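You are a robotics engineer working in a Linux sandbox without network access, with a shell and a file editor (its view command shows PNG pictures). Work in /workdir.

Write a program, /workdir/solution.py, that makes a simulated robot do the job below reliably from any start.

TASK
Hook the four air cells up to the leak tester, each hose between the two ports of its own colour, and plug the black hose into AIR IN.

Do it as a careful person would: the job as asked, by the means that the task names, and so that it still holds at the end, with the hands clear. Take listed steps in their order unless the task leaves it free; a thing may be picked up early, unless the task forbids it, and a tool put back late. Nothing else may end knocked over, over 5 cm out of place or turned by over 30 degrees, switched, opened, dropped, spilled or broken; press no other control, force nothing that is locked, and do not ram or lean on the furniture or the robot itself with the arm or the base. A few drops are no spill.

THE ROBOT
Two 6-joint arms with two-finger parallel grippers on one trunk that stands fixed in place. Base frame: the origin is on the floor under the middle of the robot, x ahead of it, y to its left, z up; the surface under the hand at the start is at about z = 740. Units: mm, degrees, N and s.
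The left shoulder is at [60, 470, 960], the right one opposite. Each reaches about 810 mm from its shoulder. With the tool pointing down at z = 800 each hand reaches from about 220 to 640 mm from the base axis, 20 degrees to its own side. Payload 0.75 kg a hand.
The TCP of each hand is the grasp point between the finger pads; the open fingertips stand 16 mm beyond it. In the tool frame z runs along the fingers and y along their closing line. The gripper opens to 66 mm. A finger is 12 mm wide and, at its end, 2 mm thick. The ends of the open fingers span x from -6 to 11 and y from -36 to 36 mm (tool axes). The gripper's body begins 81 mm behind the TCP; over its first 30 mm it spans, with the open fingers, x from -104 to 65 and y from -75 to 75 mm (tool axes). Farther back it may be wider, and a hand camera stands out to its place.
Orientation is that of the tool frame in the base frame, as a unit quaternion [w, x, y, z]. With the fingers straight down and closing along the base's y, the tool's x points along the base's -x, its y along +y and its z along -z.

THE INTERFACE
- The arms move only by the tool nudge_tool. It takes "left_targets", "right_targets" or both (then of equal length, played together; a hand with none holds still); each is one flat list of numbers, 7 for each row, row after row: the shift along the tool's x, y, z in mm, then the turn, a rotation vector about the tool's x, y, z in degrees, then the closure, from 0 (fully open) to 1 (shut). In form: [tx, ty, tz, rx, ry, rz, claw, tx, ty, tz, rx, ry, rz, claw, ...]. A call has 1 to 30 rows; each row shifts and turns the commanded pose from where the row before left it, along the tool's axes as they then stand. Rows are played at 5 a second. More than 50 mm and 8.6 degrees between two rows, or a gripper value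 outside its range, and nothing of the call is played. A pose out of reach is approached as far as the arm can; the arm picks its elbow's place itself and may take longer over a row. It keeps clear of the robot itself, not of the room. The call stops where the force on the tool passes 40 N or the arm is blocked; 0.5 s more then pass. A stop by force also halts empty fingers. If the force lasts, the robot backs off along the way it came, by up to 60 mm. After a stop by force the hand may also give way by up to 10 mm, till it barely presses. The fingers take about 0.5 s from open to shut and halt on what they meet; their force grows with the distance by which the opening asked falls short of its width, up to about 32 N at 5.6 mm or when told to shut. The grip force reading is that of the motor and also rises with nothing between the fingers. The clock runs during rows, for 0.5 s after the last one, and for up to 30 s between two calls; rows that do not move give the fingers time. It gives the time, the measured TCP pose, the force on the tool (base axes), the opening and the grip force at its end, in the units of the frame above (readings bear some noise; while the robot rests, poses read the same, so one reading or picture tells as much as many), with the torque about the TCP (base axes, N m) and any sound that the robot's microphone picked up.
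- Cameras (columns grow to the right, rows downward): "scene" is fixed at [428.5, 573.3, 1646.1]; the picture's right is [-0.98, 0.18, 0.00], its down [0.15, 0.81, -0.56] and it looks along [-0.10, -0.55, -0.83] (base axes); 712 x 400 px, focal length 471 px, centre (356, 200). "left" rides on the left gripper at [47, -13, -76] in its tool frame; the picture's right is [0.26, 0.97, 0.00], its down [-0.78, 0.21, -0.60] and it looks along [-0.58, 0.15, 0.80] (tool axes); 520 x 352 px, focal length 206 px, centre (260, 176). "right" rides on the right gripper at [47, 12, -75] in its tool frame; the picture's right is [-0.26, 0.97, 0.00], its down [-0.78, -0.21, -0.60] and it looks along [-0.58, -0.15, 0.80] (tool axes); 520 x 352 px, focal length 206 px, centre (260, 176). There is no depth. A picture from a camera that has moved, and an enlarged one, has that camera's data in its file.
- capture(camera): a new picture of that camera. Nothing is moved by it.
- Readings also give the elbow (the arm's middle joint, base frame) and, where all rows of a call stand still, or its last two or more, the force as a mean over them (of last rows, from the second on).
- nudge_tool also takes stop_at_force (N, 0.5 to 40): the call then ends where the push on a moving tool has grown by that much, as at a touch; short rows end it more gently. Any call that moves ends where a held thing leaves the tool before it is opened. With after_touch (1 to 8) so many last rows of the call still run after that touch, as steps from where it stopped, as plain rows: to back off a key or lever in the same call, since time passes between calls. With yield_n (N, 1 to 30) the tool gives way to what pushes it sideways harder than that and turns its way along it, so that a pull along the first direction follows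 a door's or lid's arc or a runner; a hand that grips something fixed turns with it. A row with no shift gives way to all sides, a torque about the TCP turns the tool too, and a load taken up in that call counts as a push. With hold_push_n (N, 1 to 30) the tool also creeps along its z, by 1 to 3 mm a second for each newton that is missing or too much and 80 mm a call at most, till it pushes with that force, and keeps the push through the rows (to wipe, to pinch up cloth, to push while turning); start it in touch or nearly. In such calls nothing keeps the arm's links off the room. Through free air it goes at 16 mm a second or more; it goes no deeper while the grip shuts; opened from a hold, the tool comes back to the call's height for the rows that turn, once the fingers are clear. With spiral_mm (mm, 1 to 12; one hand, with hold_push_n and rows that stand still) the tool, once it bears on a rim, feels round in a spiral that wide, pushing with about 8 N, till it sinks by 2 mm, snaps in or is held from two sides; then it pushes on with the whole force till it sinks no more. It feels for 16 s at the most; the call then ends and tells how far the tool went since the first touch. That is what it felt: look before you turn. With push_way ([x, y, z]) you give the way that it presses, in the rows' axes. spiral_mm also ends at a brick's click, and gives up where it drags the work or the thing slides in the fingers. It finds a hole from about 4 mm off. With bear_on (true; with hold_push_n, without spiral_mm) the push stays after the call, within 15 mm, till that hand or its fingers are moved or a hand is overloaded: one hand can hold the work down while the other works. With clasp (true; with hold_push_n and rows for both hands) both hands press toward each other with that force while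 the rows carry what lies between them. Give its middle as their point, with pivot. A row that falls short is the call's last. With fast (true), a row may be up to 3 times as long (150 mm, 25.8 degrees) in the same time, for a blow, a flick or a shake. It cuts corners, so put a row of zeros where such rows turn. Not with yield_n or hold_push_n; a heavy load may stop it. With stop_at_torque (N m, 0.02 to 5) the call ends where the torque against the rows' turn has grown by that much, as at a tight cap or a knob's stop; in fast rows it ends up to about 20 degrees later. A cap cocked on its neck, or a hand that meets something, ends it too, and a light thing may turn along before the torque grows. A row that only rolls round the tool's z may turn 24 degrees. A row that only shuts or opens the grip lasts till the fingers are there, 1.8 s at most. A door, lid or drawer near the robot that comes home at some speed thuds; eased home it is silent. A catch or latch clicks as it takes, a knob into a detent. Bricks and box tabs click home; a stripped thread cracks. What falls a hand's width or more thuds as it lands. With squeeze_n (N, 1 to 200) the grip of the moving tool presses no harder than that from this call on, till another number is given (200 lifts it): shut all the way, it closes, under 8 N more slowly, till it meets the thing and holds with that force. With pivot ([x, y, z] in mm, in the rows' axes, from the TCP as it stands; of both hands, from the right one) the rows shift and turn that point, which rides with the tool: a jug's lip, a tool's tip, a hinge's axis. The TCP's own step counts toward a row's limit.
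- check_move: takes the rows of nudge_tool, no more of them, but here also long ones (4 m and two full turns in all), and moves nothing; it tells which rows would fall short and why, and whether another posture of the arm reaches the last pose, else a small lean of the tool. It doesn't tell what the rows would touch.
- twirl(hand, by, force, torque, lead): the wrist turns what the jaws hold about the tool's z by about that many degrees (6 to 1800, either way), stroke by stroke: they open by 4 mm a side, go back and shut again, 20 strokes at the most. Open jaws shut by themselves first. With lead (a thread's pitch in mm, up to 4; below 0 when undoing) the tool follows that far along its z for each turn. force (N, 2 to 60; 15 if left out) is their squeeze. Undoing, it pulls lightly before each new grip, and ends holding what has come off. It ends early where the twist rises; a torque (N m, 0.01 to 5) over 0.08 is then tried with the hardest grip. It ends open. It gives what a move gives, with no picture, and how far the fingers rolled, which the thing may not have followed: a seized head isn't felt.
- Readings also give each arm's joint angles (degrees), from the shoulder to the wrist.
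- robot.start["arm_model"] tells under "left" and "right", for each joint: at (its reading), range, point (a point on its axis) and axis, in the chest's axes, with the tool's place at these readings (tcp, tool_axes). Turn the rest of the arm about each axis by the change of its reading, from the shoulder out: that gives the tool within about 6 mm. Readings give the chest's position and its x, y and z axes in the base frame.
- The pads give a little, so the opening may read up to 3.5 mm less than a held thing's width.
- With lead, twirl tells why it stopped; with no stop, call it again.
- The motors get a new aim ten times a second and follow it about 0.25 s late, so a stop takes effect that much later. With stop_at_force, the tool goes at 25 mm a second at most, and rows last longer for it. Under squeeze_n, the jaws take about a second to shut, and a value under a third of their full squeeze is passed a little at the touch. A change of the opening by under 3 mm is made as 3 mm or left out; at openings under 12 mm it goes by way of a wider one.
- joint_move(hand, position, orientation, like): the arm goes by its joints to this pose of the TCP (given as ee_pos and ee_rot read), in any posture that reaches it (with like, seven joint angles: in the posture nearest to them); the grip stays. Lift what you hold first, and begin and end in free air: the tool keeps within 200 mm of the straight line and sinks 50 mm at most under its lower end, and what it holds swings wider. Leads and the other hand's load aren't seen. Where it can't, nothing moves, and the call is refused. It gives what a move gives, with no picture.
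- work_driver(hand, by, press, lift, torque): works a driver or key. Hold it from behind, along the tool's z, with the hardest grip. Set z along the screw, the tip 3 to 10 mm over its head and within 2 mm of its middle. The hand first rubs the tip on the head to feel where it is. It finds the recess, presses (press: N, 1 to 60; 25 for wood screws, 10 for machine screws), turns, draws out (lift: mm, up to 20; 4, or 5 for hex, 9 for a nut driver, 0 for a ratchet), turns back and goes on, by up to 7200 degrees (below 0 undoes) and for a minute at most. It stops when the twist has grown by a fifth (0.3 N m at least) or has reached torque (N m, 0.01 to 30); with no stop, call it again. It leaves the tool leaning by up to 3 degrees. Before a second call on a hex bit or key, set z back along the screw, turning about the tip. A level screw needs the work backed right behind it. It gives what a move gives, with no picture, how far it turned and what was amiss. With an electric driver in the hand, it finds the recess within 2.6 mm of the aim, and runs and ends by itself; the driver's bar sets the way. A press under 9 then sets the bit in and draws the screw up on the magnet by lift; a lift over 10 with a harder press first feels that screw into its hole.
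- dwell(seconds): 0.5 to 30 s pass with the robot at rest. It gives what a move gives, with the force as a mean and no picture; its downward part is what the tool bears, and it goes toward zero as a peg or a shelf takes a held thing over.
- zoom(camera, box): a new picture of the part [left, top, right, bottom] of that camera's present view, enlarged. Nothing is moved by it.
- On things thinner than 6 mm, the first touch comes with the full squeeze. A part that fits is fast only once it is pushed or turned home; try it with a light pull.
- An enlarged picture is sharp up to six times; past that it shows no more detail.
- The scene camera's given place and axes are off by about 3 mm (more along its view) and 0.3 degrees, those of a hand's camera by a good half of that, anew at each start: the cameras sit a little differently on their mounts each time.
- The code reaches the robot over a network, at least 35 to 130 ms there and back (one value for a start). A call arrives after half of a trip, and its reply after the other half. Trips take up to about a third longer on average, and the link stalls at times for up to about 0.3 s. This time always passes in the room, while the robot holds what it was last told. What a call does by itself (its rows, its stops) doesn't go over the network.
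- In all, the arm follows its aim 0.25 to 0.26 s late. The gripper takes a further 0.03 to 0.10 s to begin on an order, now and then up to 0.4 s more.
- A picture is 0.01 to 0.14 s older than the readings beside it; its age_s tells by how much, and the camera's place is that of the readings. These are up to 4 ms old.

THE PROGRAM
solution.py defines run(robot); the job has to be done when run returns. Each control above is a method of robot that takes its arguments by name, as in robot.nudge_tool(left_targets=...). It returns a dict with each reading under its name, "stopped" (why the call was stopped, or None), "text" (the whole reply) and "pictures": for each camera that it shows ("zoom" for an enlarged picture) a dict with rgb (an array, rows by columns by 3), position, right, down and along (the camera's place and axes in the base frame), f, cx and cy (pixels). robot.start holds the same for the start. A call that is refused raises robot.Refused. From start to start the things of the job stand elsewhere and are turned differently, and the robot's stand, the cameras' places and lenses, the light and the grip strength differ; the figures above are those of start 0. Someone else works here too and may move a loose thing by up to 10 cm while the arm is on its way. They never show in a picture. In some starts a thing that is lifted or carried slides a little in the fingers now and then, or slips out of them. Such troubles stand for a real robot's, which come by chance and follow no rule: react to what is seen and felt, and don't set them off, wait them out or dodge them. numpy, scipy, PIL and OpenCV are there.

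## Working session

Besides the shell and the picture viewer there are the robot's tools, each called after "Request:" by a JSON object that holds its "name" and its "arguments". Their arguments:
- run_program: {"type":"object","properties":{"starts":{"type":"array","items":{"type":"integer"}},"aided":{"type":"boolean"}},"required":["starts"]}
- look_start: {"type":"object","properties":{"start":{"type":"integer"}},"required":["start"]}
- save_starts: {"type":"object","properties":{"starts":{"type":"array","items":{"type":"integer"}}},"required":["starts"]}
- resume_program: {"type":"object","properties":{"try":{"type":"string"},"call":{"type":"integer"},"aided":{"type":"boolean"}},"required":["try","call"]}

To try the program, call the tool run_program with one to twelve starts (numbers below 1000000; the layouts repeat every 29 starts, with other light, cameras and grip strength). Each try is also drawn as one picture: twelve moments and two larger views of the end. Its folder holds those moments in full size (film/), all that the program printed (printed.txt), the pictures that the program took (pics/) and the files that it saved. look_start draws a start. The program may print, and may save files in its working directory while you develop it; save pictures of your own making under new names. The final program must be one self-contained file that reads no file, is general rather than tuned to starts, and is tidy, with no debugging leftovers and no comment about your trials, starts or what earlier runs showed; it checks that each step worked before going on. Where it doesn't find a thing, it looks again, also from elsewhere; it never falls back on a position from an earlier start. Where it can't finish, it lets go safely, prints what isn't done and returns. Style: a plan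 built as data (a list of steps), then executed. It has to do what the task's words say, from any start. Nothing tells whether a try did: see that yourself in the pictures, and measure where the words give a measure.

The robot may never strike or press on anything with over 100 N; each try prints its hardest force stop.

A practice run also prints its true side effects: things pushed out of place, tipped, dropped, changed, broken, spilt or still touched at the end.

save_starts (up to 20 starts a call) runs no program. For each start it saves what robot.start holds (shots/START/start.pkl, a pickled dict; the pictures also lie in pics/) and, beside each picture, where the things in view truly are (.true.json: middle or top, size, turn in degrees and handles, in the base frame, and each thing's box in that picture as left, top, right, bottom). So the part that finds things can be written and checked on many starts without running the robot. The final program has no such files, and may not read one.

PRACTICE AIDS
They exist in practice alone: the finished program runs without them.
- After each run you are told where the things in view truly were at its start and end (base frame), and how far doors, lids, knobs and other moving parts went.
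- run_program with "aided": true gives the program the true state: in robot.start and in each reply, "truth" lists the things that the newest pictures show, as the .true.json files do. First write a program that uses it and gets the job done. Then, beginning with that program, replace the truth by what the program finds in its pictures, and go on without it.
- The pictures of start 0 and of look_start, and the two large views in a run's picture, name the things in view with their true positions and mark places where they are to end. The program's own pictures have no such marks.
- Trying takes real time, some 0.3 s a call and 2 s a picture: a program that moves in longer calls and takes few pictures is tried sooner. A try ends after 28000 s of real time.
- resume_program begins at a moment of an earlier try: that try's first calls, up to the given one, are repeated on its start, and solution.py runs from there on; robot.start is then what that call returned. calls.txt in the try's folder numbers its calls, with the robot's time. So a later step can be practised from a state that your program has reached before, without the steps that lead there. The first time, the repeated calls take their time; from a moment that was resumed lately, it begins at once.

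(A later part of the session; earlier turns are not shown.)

```bash
cd /workdir && wc -l dev/*.py
```

```text
    8 dev/build.py
   25 dev/dbg.py
    1 dev/empty.py
   45 dev/exp2.py
   56 dev/exp3.py
   19 dev/exp4.py
   31 dev/kin.py
  186 dev/p1_geo.py
  276 dev/p2_vis.py
  229 dev/p3_arm.py
  144 dev/p4_job.py
  377 dev/p5_plug.py
  134 dev/p6_plan.py
   16 dev/plot.py
   39 dev/vis0.py
   65 dev/x1.py
   28 dev/x2.py
 1679 total
```

```bash
cd /workdir && cat dev/p1_geo.py dev/p2_vis.py
```

```text
"""Hooks four air cells up to a leak tester and plugs the air supply in.

The arms are first calibrated against the rows of ports. Each plug is then
found with the scene camera, measured with the hand camera, picked up with the
hand tilted forward, measured again in the fingers and pushed into its port.
Lengths are in mm, angles in degrees, forces in N.
"""
import functools
import itertools
from dataclasses import dataclass, field

import cv2
import numpy as np
from scipy.optimize import least_squares
from scipy.spatial import cKDTree
from scipy.spatial.transform import Rotation

X, Y, Z = np.eye(3)
COLOURS = ("red", "yellow", "green", "blue")
BENCH = 740.0               # height of the bench top
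PORT_HEIGHT = 785.0
DISC_RADIUS = 13.5          # the coloured ring round a port
REGULATOR_OUTLET = np.array([-8.0, 248.0, -25.0])      # in the tester's frame
BENCH_DEPTH = 255.0         # from the tester's face to the bench's front edge

# A plug's frame lies in the middle of its body, x toward the nipple.
PLUG_RADIUS = 8.0
PLUG_FACE = 13.0
PLUG_TIP = 26.3
PLUG_TAIL = -23.0
HOSE_RADIUS = 3.0
PLUG_PROFILE = ((13, 8), (-13, 8), (-17, 4.5), (-23, 4), (13, 3), (24, 3), (25.5, 2.2), (26.3, 0.9))

FULL_GAP = 66.0
TAKING_GAP = 25.0
ARM_LENGTH = 610.0          # from the shoulder to the wrist joint
WRIST = 200.0               # from the TCP back to the wrist joint
FINGER_END = 16.0           # the fingertips beyond the TCP
FINGER_HALF_WIDTH = 6.0
STAND = ((-500, -900, 0), (176, 900, 866))      # the robot's own body
TILT = 40.0                 # the hand's tilt from the vertical when it plugs in


class Setback(Exception):
    """An attempt did not work out; the step may be tried again."""


# ---------------------------------------------------------------- geometry

def unit(v):
    return v / np.linalg.norm(v, axis=-1, keepdims=True)


def turn(vector):
    """The rotation matrix of a rotation vector in degrees."""
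    return cv2.Rodrigues(np.radians(np.asarray(vector, float)))[0]


def turn_vector(matrix):
    return Rotation.from_matrix(matrix).as_rotvec(degrees=True)


def angle_between(a, b):
    return np.degrees(np.arccos(np.clip(unit(a) @ unit(b), -1, 1)))


@dataclass(eq=False)
class Pose:
    p: np.ndarray
    R: np.ndarray

    def __matmul__(self, other):
        return Pose(self.p + self.R @ other.p, self.R @ other.R)

    def inverse(self):
        return Pose(-self.p @ self.R, self.R.T)

    def apply(self, points):
        return np.asarray(points) @ self.R.T + self.p

    def local(self, points):
        return (np.asarray(points) - self.p) @ self.R

    def shifted(self, vector):
        return Pose(self.p + vector, self.R)

    def varied(self, six):
        """Shifted and turned along its own axes."""
        return self @ Pose(np.asarray(six[:3], float), turn(six[3:]))


def level_frame(point, axis):
    """A frame with x along the axis and y level."""
    axis = unit(axis)
    side = unit(np.cross(Z, axis) + 1e-9 * Y)
    return Pose(np.asarray(point, float), np.column_stack([axis, side, np.cross(axis, side)]))


def heading(yaw):
    return turn(yaw * Z) @ X


def yaw_of(axis):
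    return np.degrees(np.arctan2(axis[1], axis[0]))


def hand_turn(yaw, tilt, lean=0.0):
    """Fingers down, tilted toward the heading yaw, then leant about that heading."""
    return turn(yaw * Z) @ turn(lean * X) @ turn((180 - tilt) * Y)


def box_points(xs, ys, zs, pitch=14.0):
    """Points spread over the surface of a box."""
    axes = [np.linspace(a, b, int(np.ceil((b - a) / pitch)) + 1) for a, b in (xs, ys, zs)]
    grid = np.array(list(itertools.product(*axes)))
    return grid[((grid == grid.min(0)) | (grid == grid.max(0))).any(1)]


HAND_BODY = np.vstack([
    box_points((-22, 22), (-77, 77), (-100, -72)),       # finger rail
    box_points((-62, 28), (-27, 27), (-131, -96)),       # motor
    box_points((-112, -62), (-27, 27), (-135, -92)),     # bracket
    box_points((38, 63), (-23, 23), (-95, -74)),         # camera
    box_points((-24, 24), (-36, 36), (-170, -131), 20),  # wrist
    box_points((-40, 40), (-40, 40), (-240, -170), 27)])


def finger_section(z):
    """Half the width and the thickness of a finger at this place along the tool."""
    return (np.interp(-z, [-FINGER_END, 47, 58], [FINGER_HALF_WIDTH, 27, 20]),
            np.interp(-z, [-FINGER_END, 45], [2, 21]))


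@functools.lru_cache
def finger_points(gap):
    """Points on the edges of both fingers, in the tool frame."""
    zs = np.r_[np.arange(FINGER_END, -8, -3), np.arange(-8, -73, -8)]
    return np.array([(x * w, side * (gap / 2 + d), z) for z, w, depth in zip(zs, *finger_section(zs))
                     for x in (-1, 0, 1) for side in (-1, 1) for d in (0, depth)])


def box_distance(points, boxes):
    """How far each point is from the nearest box; negative inside one."""
    low, high = np.array(boxes, float).transpose(1, 0, 2)
    outside = np.maximum(low - points[:, None], points[:, None] - high)
    return (np.linalg.norm(np.maximum(outside, 0), axis=2) + np.minimum(outside.max(2), 0)).min(1)


def around(point, radius):
    return point + radius * np.vstack([np.eye(3), -np.eye(3)])


@dataclass(eq=False)
class Panel:
    """A fixed row of ports. Its frame lies amid the row, x into the face, z up."""
    name: str
    hand: str
    pitch: float
    count: int
    reach: tuple            # the stretch of bench along it where its plugs are first looked for
    blocks: tuple           # solid boxes that belong to it, as (low corner, high corner)
    pose: Pose = None
    slots: dict = field(default_factory=dict)
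    plugged: set = field(default_factory=set)

    def __str__(self):
        return "the " + self.name

    def port(self, colour):
        return Pose(self.pose.apply(self.slots[colour] * Y), self.pose.R)

    def clearance(self, points):
        plugs = [((-38, self.slots[c] - 8, -8), (0, self.slots[c] + 8, 8)) for c in self.plugged]
        return box_distance(self.pose.local(points), [*self.blocks, *plugs])


def make_panels():
    tester = Panel("tester", "left", 58.0, 5, (-190, 260), (
        ((0, -147, -99), (135, 147, 95)),       # case
        ((-5, -140, 25), (0, 140, 72)),          # gauges
        ((-5, 218, -99), (75, 285, 70))))        # pressure regulator
    rack = Panel("rack", "right", 84.0, 4, (-400, 170), (
        ((0, -167, -99), (70, 167, 20)),         # manifold
        ((28, -175, 20), (70, 175, 210))))       # cells and their plate
    return tester, rack


# ------------------------------------------------------------------ vision

class View:
    """A picture with the pose and lens of its camera."""

    def __init__(self, picture):
        self.rgb = picture["rgb"].astype(np.float32)
        self.linear = (self.rgb / 255) ** 2.2
        self.size = np.array(self.rgb.shape[1::-1])
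        self.f = picture["f"]
        self.centre = np.array([picture["cx"], picture["cy"]]) - 0.5
        axes = np.column_stack([picture["right"], picture["down"], picture["along"]])
        self.pose = Pose(np.array(picture["position"], float), Rotation.from_matrix(axes).as_matrix())
        self.joints = None
        self.tool = None
        self._tints = {}

    def project(self, points):
        local = self.pose.local(points)
        return local[..., :2] / np.maximum(local[..., 2:], 1) * self.f + self.centre

    def rays(self, pixels):
        flat = (np.asarray(pixels, float) - self.centre) / self.f
        return np.concatenate([flat, np.ones_like(flat[..., :1])], -1) @ self.pose.R.T

    def on_level(self, pixels, height):
        rays = self.rays(pixels)
        return self.pose.p + rays * (height - self.pose.p[2]) / np.minimum(rays[..., 2:], -1e-3)

    def scale(self, points):
        """Pixels per mm at these points."""
        return self.f / np.maximum(self.pose.local(points)[..., 2], 1)

    def shows(self, pixels, margin=0):
        return ((pixels >= margin) & (pixels <= self.size - 1 - margin)).all(-1)

    def tint(self, colour):
        """How much each pixel looks like the colour: about 1 on it, 0 off it."""
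        if colour not in self._tints:
            r, g, b = cv2.split(cv2.GaussianBlur(self.rgb, (0, 0), 0.8))
            top = np.maximum(np.maximum(r, g), b) + 12
            if colour == "black":
                bright = cv2.dilate(cv2.blur(top, (9, 9)), np.ones((61, 61), np.uint8))
                tint = (np.log(cv2.blur(bright, (31, 31)) / top) - 0.25) / 0.85
                tint *= np.clip(2.5 - 5 * (top - 12 - np.minimum(np.minimum(r, g), b)) / top, 0, 1)
            elif colour == "red":
                tint = (r - np.maximum(g, b)) / top / 0.55
            elif colour == "yellow":
                tint = (np.minimum(r, g) - b) / top / 0.55
            elif colour == "green":
                tint = (g - np.maximum(r, b)) / top / 0.3
            else:
                tint = ((b - r) / top - 0.3) / 0.35 * np.clip(8 * (b - g) / top, 0, 1)
            self._tints[colour] = np.clip(tint, 0, 1).astype(np.float32)
        return self._tints[colour]


def sample(image, pixels):
    pixels = np.asarray(pixels, np.float32)
    flat = pixels.reshape(-1, pixels.shape[-2], 2)
    values = cv2.remap(image, flat, None, cv2.INTER_LINEAR, borderMode=cv2.BORDER_REPLICATE)
    return values.reshape(pixels.shape[:-1] + image.shape[2:])


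def find_edges(view, colour, pixels, normals, reach):
    """How far out along each normal the colour ends, and whether it does."""
    steps = np.arange(-reach - 1, reach + 1.1, 0.5)
    tint = sample(view.tint(colour), pixels[:, None] + normals[:, None] * steps[:, None])
    fall = tint[:, :-4] - tint[:, 4:]
    best = (fall * (1 - 0.4 * (steps[2:-2] / reach) ** 2)).argmax(1)
    offsets = steps[2:-2][best]
    found = fall[np.arange(len(best)), best] > 0.13
    steps = np.arange(-3, 3.1, 0.25)
    across = pixels[:, None] + normals[:, None] * (offsets[:, None] + steps)[..., None]
    light = sample(view.linear, across)
    inner, outer = light[:, :3].mean(1, keepdims=True), light[:, -3:].mean(1, keepdims=True)
    share = ((light - outer) * (inner - outer)).sum(2) / (((inner - outer) ** 2).sum(2) + 1e-7)
    offsets = offsets + steps[0] - 0.125 + 0.25 * np.clip(share, -0.2, 1.2).sum(1)
    return offsets, found & view.shows(across).all(1)


def round_blobs(view, colour):
    """The middles of the elliptic patches of a colour."""
    mask = (view.tint(colour) > 0.6).astype(np.uint8)
    blobs = []
    for outline in cv2.findContours(mask, cv2.RETR_EXTERNAL, cv2.CHAIN_APPROX_NONE)[0]:
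        area = cv2.contourArea(outline)
        if area > 25 and len(outline) >= 8:
            middle, (short, long), _ = cv2.fitEllipse(outline)
            if abs(np.pi * short * long / 4 / area - 1) < 0.1 and short > 0.3 * long:
                radius = (long + 1) / 2 / view.scale(view.on_level(middle, PORT_HEIGHT))
                if 0.7 < radius / DISC_RADIUS < 1.6:
                    blobs.append(np.array(middle))
    return blobs


def find_panel(view, panel):
    """Looks for the panel's row of four coloured ports; sets its pose and slots."""
    rows = []
    for pixels in itertools.product(*[round_blobs(view, colour) for colour in COLOURS]):
        pixels = np.array(pixels)
        points = view.on_level(pixels, PORT_HEIGHT)
        order = np.argsort(-points[:, 1])
        steps = -np.diff(points[order], axis=0)
        crooked = np.linalg.svd(pixels - pixels.mean(0))[1][1]
        uneven = np.abs(np.linalg.norm(steps, axis=1) / panel.pitch - 1).max()
        if crooked < 2.5 and uneven < 0.22 and angle_between(steps.sum(0), Y) < 30:
            rows.append((crooked + 10 * uneven, points[order], [COLOURS[i] for i in order]))
    if not rows:
        return False
    _, points, names = min(rows, key=lambda row: row[0])
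    if panel.count > len(names):        # AIR IN is the tester's leftmost port
        names, points = ["black"] + names, np.vstack([2 * points[0] - points[1], points])
    panel.slots = {name: ((panel.count - 1) / 2 - i) * panel.pitch for i, name in enumerate(names)}
    panel.pose = level_frame(np.mean(points, 0), np.cross(points[0] - points[-1], Z))
    return True


def fit_disc(view, colour, port, slack):
    """Where a port truly is, from the rim of its disc; None if too little of it shows."""
    angles = np.linspace(0, 2 * np.pi, 60, endpoint=False)
    ring = DISC_RADIUS * np.column_stack([0 * angles, np.cos(angles), np.sin(angles)])
    shift = np.zeros(3)
    for reach in (max(3.0, slack * view.scale(port.p)), 3.0, 2.0):
        pixels = view.project(port.apply(ring + shift))
        tangents = np.roll(pixels, -1, 0) - np.roll(pixels, 1, 0)
        normals = unit(tangents[:, ::-1] * [1, -1] + 1e-9)
        normals *= np.sign(((pixels - pixels.mean(0)) * normals).sum())
        offsets, found = find_edges(view, colour, pixels, normals, reach)
        if found.sum() < 24:
            return None
        edges = pixels + normals * offsets[:, None]

        def misfit(s):
            gaps = ((view.project(port.apply(ring + s)) - edges) * normals).sum(1)
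            return np.r_[gaps[found], s[0] * 0.8]

        fit = least_squares(misfit, shift, loss="cauchy", f_scale=reach / 6)
        shift = fit.x
    agree = np.abs(fit.fun[:-1]) < 0.7
    if agree.sum() < 30 or np.linalg.svd(normals[found][agree])[1][1] < 2.8:
        return None
    return Pose(port.apply(shift), port.R)


PLUG_VERTICES = np.array([(s, r * np.cos(a), r * np.sin(a)) for s, r in PLUG_PROFILE
                          for a in np.radians(np.arange(0, 360, 30))])
PLUG_PARTS = (np.arange(0, 36), np.arange(24, 48), np.arange(48, 96))   # body, boot, nipple


def plug_outline(view, plug):
    """Points on the outline of a plug's body and boot (plug frame), with their normals."""
    pixels = view.project(plug.apply(PLUG_VERTICES)).astype(np.float32)
    hulls = [part[cv2.convexHull(pixels[part], returnPoints=False)[:, 0]] for part in PLUG_PARTS]
    hose = cv2.convexHull(view.project(plug.apply(np.vstack([
        PLUG_VERTICES[48:60] + (PLUG_TAIL - PLUG_FACE) * X,
        PLUG_VERTICES[36:48] - 12 * X]))).astype(np.float32))
    spacing = max(1.5, 0.7 * view.scale(plug.p))
    points, normals = [], []
    for hull in hulls[:2]:
        covers = [pixels[other] for other in hulls if other is not hull] + [hose]
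        for i, j in zip(hull, np.roll(hull, -1)):
            edge = pixels[j] - pixels[i]
            count = int(np.linalg.norm(edge) / spacing + 0.5)
            normal = unit(edge[::-1] * [1, -1] + 1e-9)
            normal *= np.sign(normal @ (pixels[i] - pixels[hull].mean(0)))
            for t in (np.arange(count) + 0.5) / max(count, 1):
                probe = tuple(map(float, pixels[i] + t * edge + 2 * normal))
                if all(cv2.pointPolygonTest(cover, probe, False) < 0 for cover in covers):
                    points.append(PLUG_VERTICES[i] * (1 - t) + PLUG_VERTICES[j] * t)
                    normals.append(normal)
    return np.array(points).reshape(-1, 3), np.array(normals).reshape(-1, 2)


def fit_plug(view, colour, plug, prior, reaches, hidden=None):
    """Fits the plug's outline to the picture. Gives its pose and the share of it that agrees.

    prior(pose) lists how far a pose is from what is expected, in standard deviations;
    reaches are the search widths in mm; hidden(points) marks points that cannot be seen.
    """
    agreement = 0.0
    scale = view.scale(plug.p)
    for reach in reaches:
        points, normals = plug_outline(view, plug)
        if hidden is not None:
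            keep = ~hidden(plug.apply(points))
            points, normals = points[keep], normals[keep]
        if len(points) < 12:
            return plug, 0.0
        pixels = view.project(plug.apply(points))
        offsets, found = find_edges(view, colour, pixels, normals, max(2.0, reach * scale))
        if found.sum() < 10:
            return plug, 0.0
        edges = pixels + normals * offsets[:, None]
        noise = max(0.4, 0.06 * scale, 0.25 * reach * scale)

        def gaps(pose):
            return ((view.project(pose.apply(points)) - edges) * normals).sum(1)[found]

        def misfit(six):
            pose = plug.varied(six)
            softened = gaps(pose) / noise
            return np.r_[0.6 * np.sign(softened) * np.sqrt(np.log1p(softened ** 2)), prior(pose), six[3] / 12]

        plug = plug.varied(least_squares(misfit, np.zeros(6), x_scale=[1, 1, 1, 5, 3, 3], max_nfev=12).x)
        agreement = (np.abs(gaps(plug)) < max(0.8, 0.25 * scale)).sum() / len(points)
    return plug, agreement


def lying_prior(height_sd, pitch_sd):
    return lambda pose: [(pose.p[2] - BENCH - PLUG_RADIUS) / height_sd, np.degrees(pose.R[2, 0]) / pitch_sd]


def plug_likeness(view, colour, middles, axes):
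    """For each middle and axis: how well the colour forms a plug with a hose behind it."""
    sights = unit(middles - view.pose.p)
    sides = unit(np.cross(axes, sights))
    slant = np.abs((axes * sights).sum(1))
    bulge = (PLUG_RADIUS * slant / np.sqrt(1.02 - slant ** 2))[:, None]

    def look(spots, stretch=0):
        along, across = np.array(spots, float).T
        points = (middles[:, None] + (along + stretch * bulge)[..., None] * axes[:, None]
                  + across[:, None] * sides[:, None])
        return sample(view.tint(colour), view.project(points))

    body = look([(s, t) for s in (-11, -6, 0, 6, 11) for t in (-5.5, 0, 5.5)] + [(-16, 0), (-21, 0)]).mean(1)
    flanks = look([(s, t) for s in (-12, -4, 4, 12) for t in (-11.5, 11.5)]).mean(1)
    ahead = look([(16, -6), (16, 6), (21, -7), (21, 7), (31, 0), (36, 0), (36, -4), (36, 4)], 1).mean(1)
    neck = look([(-21, -8), (-21, 8)], -0.7).mean(1)
    hose = np.mean([look([(s, t * (s + 18) / 12) for t in range(-4, 5)]).max(1) for s in (-30, -37, -44)], 0)
    return body - 0.6 * flanks - 0.4 * ahead - 0.2 * neck + 0.25 * (hose - 1)


def find_plugs(view, colour, allowed, height_sd):
    """The plugs of a colour that lie on the bench where allowed(points) holds, the likeliest first."""
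    rows, columns = np.indices(view.rgb.shape[:2])
    points = view.on_level(np.dstack([columns, rows]), BENCH + PLUG_RADIUS)
    mask = cv2.morphologyEx((view.tint(colour) > 0.5).astype(np.uint8), cv2.MORPH_CLOSE, np.ones((3, 3), np.uint8))
    thickness = cv2.distanceTransform(mask, cv2.DIST_L2, 5) / view.scale(points)
    ridge = (thickness > 3.8) & (thickness < 14) & (thickness > 0.9 * cv2.dilate(thickness, np.ones((9, 9), np.uint8)))
    spots = points[ridge][np.argsort(np.abs(thickness[ridge] - PLUG_RADIUS - 1))]
    spots = spots[allowed(spots)]
    shifts = np.array([(x, y, 0) for x in np.arange(-9, 10, 1.5) for y in np.arange(-9, 10, 1.5)])
    axes = np.array([heading(yaw) for yaw in range(0, 360, 10)])
    plugs = []
    for _ in range(14):
        if len(spots) == 0:
            break
        middles, ways = np.repeat(spots[0] + shifts, len(axes), 0), np.tile(axes, (len(shifts), 1))
        likeness = plug_likeness(view, colour, middles, ways)
        best = likeness.argmax()
        spots = spots[np.linalg.norm(spots - spots[0], axis=1) > 12]
        if likeness[best] > 0.3:
            plug, agreement = fit_plug(view, colour, level_frame(middles[best], ways[best]),
                                       lying_prior(height_sd, 6), (3, 2, 1, 0.6))
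            plugs.append((likeness[best] + agreement, plug))
    kept = []
    for merit, plug in sorted(plugs, key=lambda entry: -entry[0]):
        if merit > 0.95 and all(np.linalg.norm(plug.p - other.p) > 15 for _, other in kept):
            kept.append((merit, plug))
    return [plug for _, plug in kept]



def among_fingers(view, gap, beyond):
    """A test for points that a finger hides or, within beyond mm, stands behind."""
    def test(points):
        ends = view.tool.local(points)
        sights = unit(ends - view.tool.local(view.pose.p))
        x, y, z = (ends[:, None] + np.arange(-60.0, beyond, 1.0)[:, None] * sights[:, None]).transpose(2, 0, 1)
        width, depth = finger_section(z)
        outward = np.abs(y) - gap / 2
        return ((z < FINGER_END + 1) & (np.abs(x) < width + 1) & (outward > -0.7) & (outward < depth + 1)).any(1)
    return test
```

```bash
cd /workdir && cat dev/p3_arm.py dev/p4_job.py
```

```text
# -------------------------------------------------------------------- arms

class Arm:
    """One arm, steered in joint space so that its joints' friction can be allowed for.

    Joint angles are as the motors read them; offsets turns them into true ones.
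    """
    JOINTS = [0, 1, 3, 4, 5, 6]
    STIFFNESS = np.array([2.5, 4.5, 7.8, 1.1, 2.0, 0.5])        # N m per degree

    def __init__(self, robot, side):
        self.robot, self.side = robot, side
        self.sign = 1 if side == "left" else -1
        model = robot.start["arm_model"][side]
        chest = Pose(np.array(robot.start["chest position"]), np.array(robot.start["chest axes"]).T)
        self.zero = np.array(model["at"])[self.JOINTS]
        self.limits = np.array(model["range"])[self.JOINTS].T
        self.pivots = chest.apply(np.array(model["point"])[self.JOINTS])
        self.axes = unit(np.array(model["axis"])[self.JOINTS] @ chest.R.T)
        self.home = chest @ Pose(np.array(model["tcp"]), Rotation.from_matrix(np.array(model["tool_axes"]).T).as_matrix())
        self._lens = View(robot.start["pictures"][side])
        self.mount = self.home.inverse() @ self._lens.pose
        self.offsets = np.zeros(6)
        self.mount_error = np.zeros(6)
        # A joint stays behind its aim by its sag, plus or minus its friction. Both are learnt on the way.
        self.lag = np.array([[0, -1.1, -0.25, -0.12, 0.1, -0.05], [0.2, 0.9, 0.33, 0.18, 0.17, 0.12]]).T
        self.lag_doubt = np.array([np.diag([0.4, 0.3 * friction]) ** 2 for friction in self.lag[:, 1]])
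        self.q, self.aim = self.zero.copy(), self.zero.copy()
        self.astray = True          # whether the robot's aim may differ from this one
        self.claw = 0.0
        self.reply = robot.start
        self.rest = self.solve(Pose(np.array([110, self.sign * 190, 1100]), hand_turn(-60 * self.sign, 0)))

    def chain(self, q):
        """The tool's pose and Jacobian at these joint angles."""
        link = Pose(np.zeros(3), np.eye(3))
        pivots, axes = [], []
        for pivot, axis, angle in zip(self.pivots, self.axes, q - self.zero):
            pivots.append(link.apply(pivot))
            axes.append(link.R @ axis)
            joint = turn(axis * angle)
            link = link @ Pose(pivot - joint @ pivot, joint)
        tool = link @ self.home
        return tool, np.vstack([np.radians(np.cross(axes, tool.p - np.array(pivots))).T, np.array(axes).T])

    def tool(self, q=None):
        return self.chain((self.q if q is None else q) + self.offsets)[0]

    def camera(self, q=None):
        return self.tool(q) @ self.mount.varied(self.mount_error)

    def lens(self, q=None):
        """A stand-in for the hand camera's view, to tell where things would show."""
        self._lens.pose = self.camera(q)
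        return self._lens

    def converge(self, pose, q, point=np.zeros(3), weights=np.eye(3) * 3):
        """Joint angles near q that bring a point of the tool, and its turn, to where they are in pose."""
        q = q.copy()
        for _ in range(40):
            tool, jacobian = self.chain(q)
            moves = jacobian[:3] + np.radians(np.cross(jacobian[3:].T, tool.R @ point)).T
            rows = np.vstack([moves, weights @ jacobian[3:]])
            error = np.r_[pose.apply(point) - tool.apply(point), weights @ turn_vector(pose.R @ tool.R.T)]
            step = np.linalg.solve(rows.T @ rows + 0.003 * np.eye(6), rows.T @ error)
            q += step * min(1, 20 / (np.abs(step).max() + 1e-9))
            if np.abs(step).max() < 0.005:
                break
        return q

    def solve(self, pose):
        """Joint angles for a true tool pose; None if the arm does not get there with ease."""
        way = pose.apply(-WRIST * Z) - self.pivots[1]
        if np.linalg.norm(way) > ARM_LENGTH:
            return None
        q = self.converge(pose, np.array([-self.sign * yaw_of(way), 10, 80, 0, 70, 0]))
        tool = self.chain(q)[0]
        if np.linalg.norm(tool.p - pose.p) > 0.5 or np.linalg.norm(turn_vector(tool.R @ pose.R.T)) > 0.5:
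            return None
        if np.sin(np.radians(q[4])) < 0:
            q = self.converge(pose, q * [1, 1, 1, 1, -1, 1] + [0, 0, 0, 180, 0, 180])
        q = (q - self.offsets + 180) % 360 - 180
        return q if self.room(q) > 0 else None

    def near(self, pose, q=None):
        """Joint angles for a true tool pose that lies close to the present one, or to that of q."""
        q = self.converge(pose, (self.q if q is None else q) + self.offsets) - self.offsets
        return np.clip(q, self.limits[0] + 2, self.limits[1] - 2)

    def room(self, q):
        """How many degrees the joints are from their limits and from a straight elbow or wrist."""
        return min((q - self.limits[0]).min() - 4, (self.limits[1] - q).min() - 4, q[2] - 20, q[4] - 12)

    def gaze(self, point, hand, distance):
        """The tool pose with this turn from which the camera sees a point above the fingers."""
        return Pose(point - hand @ self.mount.apply(distance * unit(np.array([0, -0.6, 1]))), hand)

    def take(self, reply):
        self.reply = reply
        w, x, y, z = reply[self.side + "_ee_rot"]
        read = Pose(np.array(reply[self.side + "_ee_pos"]), Rotation.from_quat([x, y, z, w]).as_matrix())
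        self.q = self.converge(read, np.array(reply[self.side + "_joint angles"])[self.JOINTS])

    @property
    def gap(self):
        return self.reply[self.side + "_finger_gap"]

    def send(self, aims):
        """Plays one row for each of these aims. Gives what was heard."""
        heard = ""
        for first in range(0, len(aims), 30):
            rows = []
            before = self.chain(self.aim)[0]
            for aim in aims[first:first + 30]:
                after = self.chain(aim)[0]
                step = before.inverse() @ after
                rows += [*step.p, *turn_vector(step.R), self.claw]
                before, self.aim = after, aim
            self.take(self.robot.nudge_tool(**{self.side + "_targets": [float(v) for v in rows]}))
            trace("send", self.side, len(rows) // 7, self.aim, self.q, self.reply)  #DBG
            heard += self.reply["text"]
            if self.reply["stopped"] or "out of reach" in self.reply["text"]:
                self.aim, self.astray = self.q.copy(), True
                dbg("STOP", self.reply["stopped"], [t for t in self.reply["text"].splitlines() if "reach" in t])  #DBG
                raise Setback("the %s arm was held up" % self.side)
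        return heard

    def jump(self, q):
        """Goes to these joint angles by the robot's own path, which also makes the aim known."""
        pose = self.chain(q)[0]
        x, y, z, w = Rotation.from_matrix(pose.R).as_quat().tolist()
        self.take(self.robot.joint_move(hand=self.side, position=pose.p.tolist(), orientation=[w, x, y, z],
                                        like=np.insert(q, 2, 0).tolist()))
        self.aim, self.astray = q.copy(), False

    def spread(self, start, goal, stride):
        """Aims from start to goal in rows that move the tool by about a stride at most."""
        speeds = np.array([self.chain(start + (goal - start) * t)[1] @ (goal - start) for t in np.linspace(0, 1, 7)])
        count = int(np.ceil(max(np.linalg.norm(speeds[:, :3], axis=1).max() / stride, 1e-6,
                                np.linalg.norm(speeds[:, 3:], axis=1).max() / 7, np.abs(goal - start).max() / 14)))
        return [start + (goal - start) * (i + 1) / count for i in range(count)]

    def lead(self, way):
        """How far the aim has to lie from where the joints are to stop, coming this way."""
        return self.lag[:, 0] + self.lag[:, 1] * np.clip(way / 0.04, -1, 1)

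    def strain(self, point, force):
        """How much farther the aim has to lie for a point of the tool to press with this force."""
        tool, jacobian = self.chain(self.q + self.offsets)
        return (np.degrees(force) @ jacobian[:3] + np.cross(point - tool.p, force) @ jacobian[3:]) / 1000 / self.STIFFNESS

    def move(self, *stops, stride=35.0, free=True):
        """Moves through these joint angles. A move that ends in free air tells the joints' lag."""
        aims, place, start = [], self.q, self.q
        for stop in stops:
            way = stop - place
            for aim in self.spread(place, stop, stride):
                aims += self.spread(aims[-1] if aims else self.aim, aim + self.lead(way), 45)
            place = stop
        heard = self.send(aims)
        self.lag_doubt[:, 0, 0] += min(0.4, 0.008 * np.abs(self.q - start).max()) ** 2
        if len(stops) == 1:
            way = np.where(np.abs(self.q - start) > 0.1, self.q - start, way)
        for joint in np.flatnonzero(free & (np.abs(way) > (0.1 if len(stops) == 1 else 0.6))):
            row = np.array([1, np.sign(way[joint])])
            doubt = self.lag_doubt[joint]
            gain = doubt @ row / (row @ doubt @ row + 0.1 ** 2)
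            self.lag[joint] += gain * np.clip(self.aim[joint] - self.q[joint] - row @ self.lag[joint], -0.8, 0.8)
            doubt -= np.outer(gain, row @ doubt)
        return heard

    def ask_gap(self, gap):
        """Sets the opening for the rows that follow."""
        self.claw = float(np.clip(1 - gap / FULL_GAP, 0, 1))

    def grip(self, gap):
        self.ask_gap(gap)
        self.send([self.aim])

    def slide(self, *poses, stride=15.0, free=True):
        """Moves through these tool poses, which lie close by."""
        return self.move(*[self.near(pose) for pose in poses], stride=stride, free=free)

    def look(self, points=None, most=6.0):
        """A picture of the hand camera with its true pose, enlarged round these points if given."""
        if points is None:
            picture = self.robot.capture(camera=self.side)["pictures"][self.side]
        else:
            picture = enlarged(self.robot, self.side, self.lens(), points, most)
        view = View(picture)
        view.joints = self.converge(view.pose @ self.mount.inverse(), self.q)
        self.q = view.joints
        view.pose, view.tool = self.camera(), self.tool()
        return view


def enlarged(robot, camera, lens, points, most=6.0):
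    """The picture of a camera, enlarged as far as it still shows these points."""
    pixels = np.clip(lens.project(points), 0, lens.size)
    span = np.clip((np.ptp(pixels, axis=0) / lens.size).max(), 1 / most, 1) * lens.size
    corner = np.clip((pixels.min(0) + pixels.max(0) - span) / 2, 0, lens.size - span)
    return robot.zoom(camera=camera, box=[int(round(v)) for v in (*corner, *(corner + span))])["pictures"]["zoom"]


def calibrate(arms, panels, sightings):
    """Fits joint offsets, camera mounts and panel poses to the ports seen.

    A sighting is (arm, view, panel, colour, pixel).
    """
    spreads = np.r_[0.4, 0.5, 0.5, 3, 3, 4, 1.5, 1.5, 2.5, 0.2, 0.2, 0.2]
    guess = np.r_[np.concatenate([np.r_[arm.offsets, arm.mount_error] for arm in arms]),
                  np.concatenate([np.r_[panel.pose.p, yaw_of(panel.pose.R[:, 0])] for panel in panels])]

    def misfit(values):
        for arm, part in zip(arms, values[:12 * len(arms)].reshape(-1, 12)):
            arm.offsets, arm.mount_error = part[:6].copy(), part[6:].copy()
        for panel, part in zip(panels, values[12 * len(arms):].reshape(-1, 4)):
            panel.pose = Pose(part[:3].copy(), turn(part[3] * Z))
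        for view, arm in {view: arm for arm, view, *_ in sightings}.items():
            view.pose = arm.camera(view.joints)
        gaps = np.concatenate([view.project(panel.port(colour).p) - pixel
                               for _, view, panel, colour, pixel in sightings]) / 0.25
        return np.r_[np.sign(gaps) * np.sqrt(8 * (np.sqrt(1 + gaps ** 2 / 4) - 1)),
                     values[:12 * len(arms)] / np.tile(spreads, len(arms)),
                     [(panel.pose.p[2] - PORT_HEIGHT) / 0.5 for panel in panels]]

    misfit(least_squares(misfit, guess, max_nfev=40).x)



# ---------------------------------------------------------------- the cell

class Cell:
    """The two arms and the two panels: where they are and how to move among them."""
    TRAVEL_HEIGHT = 845.0

    def __init__(self, robot):
        self.robot = robot
        self.arms = {side: Arm(robot, side) for side in ("left", "right")}
        self.panels = make_panels()
        self.tester, self.rack = self.panels
        self.scene = View(robot.start["pictures"]["scene"])
        self.sightings = []

    def arms_for(self, panel):
        return sorted(self.arms.values(), key=lambda arm: arm.side != panel.hand)

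    def clearance(self, tool, gap=30):
        """How far the hand at this pose is from the panels and the stand, and its body from the bench."""
        body = tool.apply(HAND_BODY)
        points = np.vstack([body, tool.apply(finger_points(gap))])
        return min(body[:, 2].min() - BENCH - 15, box_distance(points, [STAND]).min(),
                   *[panel.clearance(points).min() for panel in self.panels if panel.pose])

    def raised(self, arm, q):
        """Joint angles for the same hand turn, high enough to travel and well clear of things."""
        tool = arm.tool(q)
        rise = max(0.0, self.TRAVEL_HEIGHT - tool.p[2])
        poses = [tool.shifted((rise + up) * Z + ahead * X) for up in (0, 40) for ahead in (0, -20, 20, -40, 40, -65)]
        return arm.near(max(poses, key=lambda pose: min(30, self.clearance(pose))), q)

    def travel(self, arm, goal):
        """Moves up, across and down to the goal by a way that is clear."""
        if not self.parked(arm, goal):
            self.park(*[other for other in self.arms.values() if other is not arm])
        start, end = self.raised(arm, arm.q), self.raised(arm, goal)
        hubs = [arm.solve(Pose(np.array([300, arm.sign * y, z]), hand_turn(0, 10))) for y, z in ((150, 930), (300, 930), (200, 1030))]
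        for way in [[start, end]] + [[start, hub, end] for hub in hubs]:
            tools = [arm.tool(q) for a, b in zip(way, way[1:]) for q in arm.spread(a, b, 25)]
            if all(self.clearance(tool) > 12 and tool.p[2] > self.TRAVEL_HEIGHT - 35 for tool in tools):
                return arm.move(*way, goal)
        raise Setback("no clear way for the %s arm" % arm.side)

    def parked(self, arm, q):
        return np.abs(arm.rest - q).max() < 8

    def park(self, *arms):
        for arm in arms:
            if not self.parked(arm, arm.q):
                self.travel(arm, arm.rest)
            if arm.astray:
                arm.jump(arm.rest)

    def go(self, arm, pose):
        """Brings the tool to a pose: straight if that is near and the way clear, else over the top."""
        goal = arm.solve(pose)
        if goal is None:
            raise Setback("the %s arm does not reach far enough" % arm.side)
        tools = [arm.tool(q) for q in arm.spread(arm.q, goal, 10)]
        least = min(12, self.clearance(arm.tool()) - 1, self.clearance(pose) - 1)
        if len(tools) < 12 and all(self.clearance(tool) > least for tool in tools):
            arm.move(goal, stride=25)
        else:
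            self.travel(arm, goal)

    def look_at(self, panel, point, radius, yaw=0.0, tilts=(15, 0, -15), distances=(200, 260)):
        """A picture of a place before a panel, from the first hand pose that has a clear sight of it."""
        yaw = np.clip((yaw + 110) % 180 - 110 if abs(yaw) > 110 else yaw, -100, 100)
        for arm, share, tilt, lean, distance in itertools.product(
                self.arms_for(panel), (1, 0.5, 0), tilts, (0, 15, -15, 30, -30), distances):
            pose = arm.gaze(point, hand_turn(yaw * share, tilt, lean), distance)
            if self.clearance(pose) > 20 and (pose @ arm.mount).p[0] < panel.pose.p[0] - 35:
                goal = arm.solve(pose)
                if goal is not None and abs(goal[3]) < 110:
                    self.go(arm, pose)
                    return arm.look(around(point, radius))
        raise Setback("no hand gets near enough to look")

    def overview(self, panel):
        """The scene camera's picture of the bench before a panel."""
        self.park(*self.arms.values())
        corners = panel.pose.apply([(x, y, BENCH - PORT_HEIGHT) for x in (-BENCH_DEPTH - 20, 20) for y in panel.reach])
        return View(enlarged(self.robot, "scene", self.scene, corners))

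    def on_bench(self, points):
        """Whether points lie on the free part of the bench before the panels."""
        x, y, _ = self.tester.pose.local(points).T
        clear = np.minimum(*[panel.clearance(points) for panel in self.panels])
        return (x > -BENCH_DEPTH - 18) & (x < 80) & (np.abs(y + 220) < 620) & (clear > -8)

    def survey(self, panel):
        """Finds a panel and calibrates its arm on the ports."""
        arm = self.arms[panel.hand]
        self.park(*self.arms.values())
        middle = 100 if panel is self.tester else self.tester.pose.p[1] - 350
        for x, y, tilt in ((310, 0, 42), (360, 0, 42), (330, 70, 48), (330, -70, 48), (260, 0, 35)):
            self.travel(arm, arm.solve(Pose(np.array([x, middle + y, 970]), hand_turn(0, tilt, 10 * arm.sign))))
            view = arm.look()
            keep("survey", view)  #DBG
            if find_panel(view, panel):
                break
        else:
            raise Setback("the %s's ports were not found" % panel.name)
        self.sight(arm, view, panel)
        stations = self.stations(arm, panel)
        while stations:
            self.travel(arm, stations.pop(np.linalg.norm(np.array(stations) - arm.q, axis=1).argmin()))
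            self.sight(arm, arm.look(), panel)

    def stations(self, arm, panel):
        """Five postures, as unlike as may be, from which the hand camera sees the ports."""
        options = []
        for yaw, tilt, lean, distance in itertools.product((-35, -12, 12, 35), (10, 30, 50), (-30, 0, 30), (170, 260)):
            pose = arm.gaze(panel.pose.p, hand_turn(yaw, tilt, lean), distance)
            q = arm.solve(pose)
            if q is not None and pose.p[2] > 830 and abs(q[3]) < 110 and self.clearance(pose, FULL_GAP) > 45:
                pixels = arm.lens(q).project([panel.port(colour).p for colour in COLOURS])
                if ((pixels > 18) & (pixels < [500, 100])).all(1).sum() >= 3:
                    options.append(q)
        chosen = [arm.q]
        for _ in range(min(5, len(options))):
            chosen.append(max(options, key=lambda q: np.linalg.norm(np.array(chosen) - q, axis=1).min()))
        return chosen[1:]

    def sight(self, arm, view, panel):
        """Adds the ports that a picture shows to the calibration."""
        marks = []  #DBG
        for colour in COLOURS:
            port = panel.port(colour)
            expected = view.project(port.p)
            blob = min(round_blobs(view, colour), key=lambda b: np.linalg.norm(b - expected), default=None)
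            if blob is not None and np.linalg.norm(blob - expected) < 60:
                guess = view.pose.p + view.rays(blob) * view.pose.local(port.p)[2]
                disc = fit_disc(view, colour, Pose(guess, port.R), 3)
                if disc:
                    self.sightings.append((arm, view, panel, colour, view.project(disc.p)))
                    marks.append(disc.p)  #DBG
        keep("cal", view, marks=marks)  #DBG
        if self.sightings:
            calibrate(list(self.arms.values()), [p for p in self.panels if p.pose], self.sightings)
        dbg("cal", arm.side, len(marks), arm.offsets, arm.mount_error[:3], panel.pose.p, yaw_of(panel.pose.R[:, 0]))  #DBG
        trace("state", [(a.offsets, a.mount_error) for a in self.arms.values()], [(p.pose.p, p.pose.R, p.slots) for p in self.panels if p.pose])  #DBG
```

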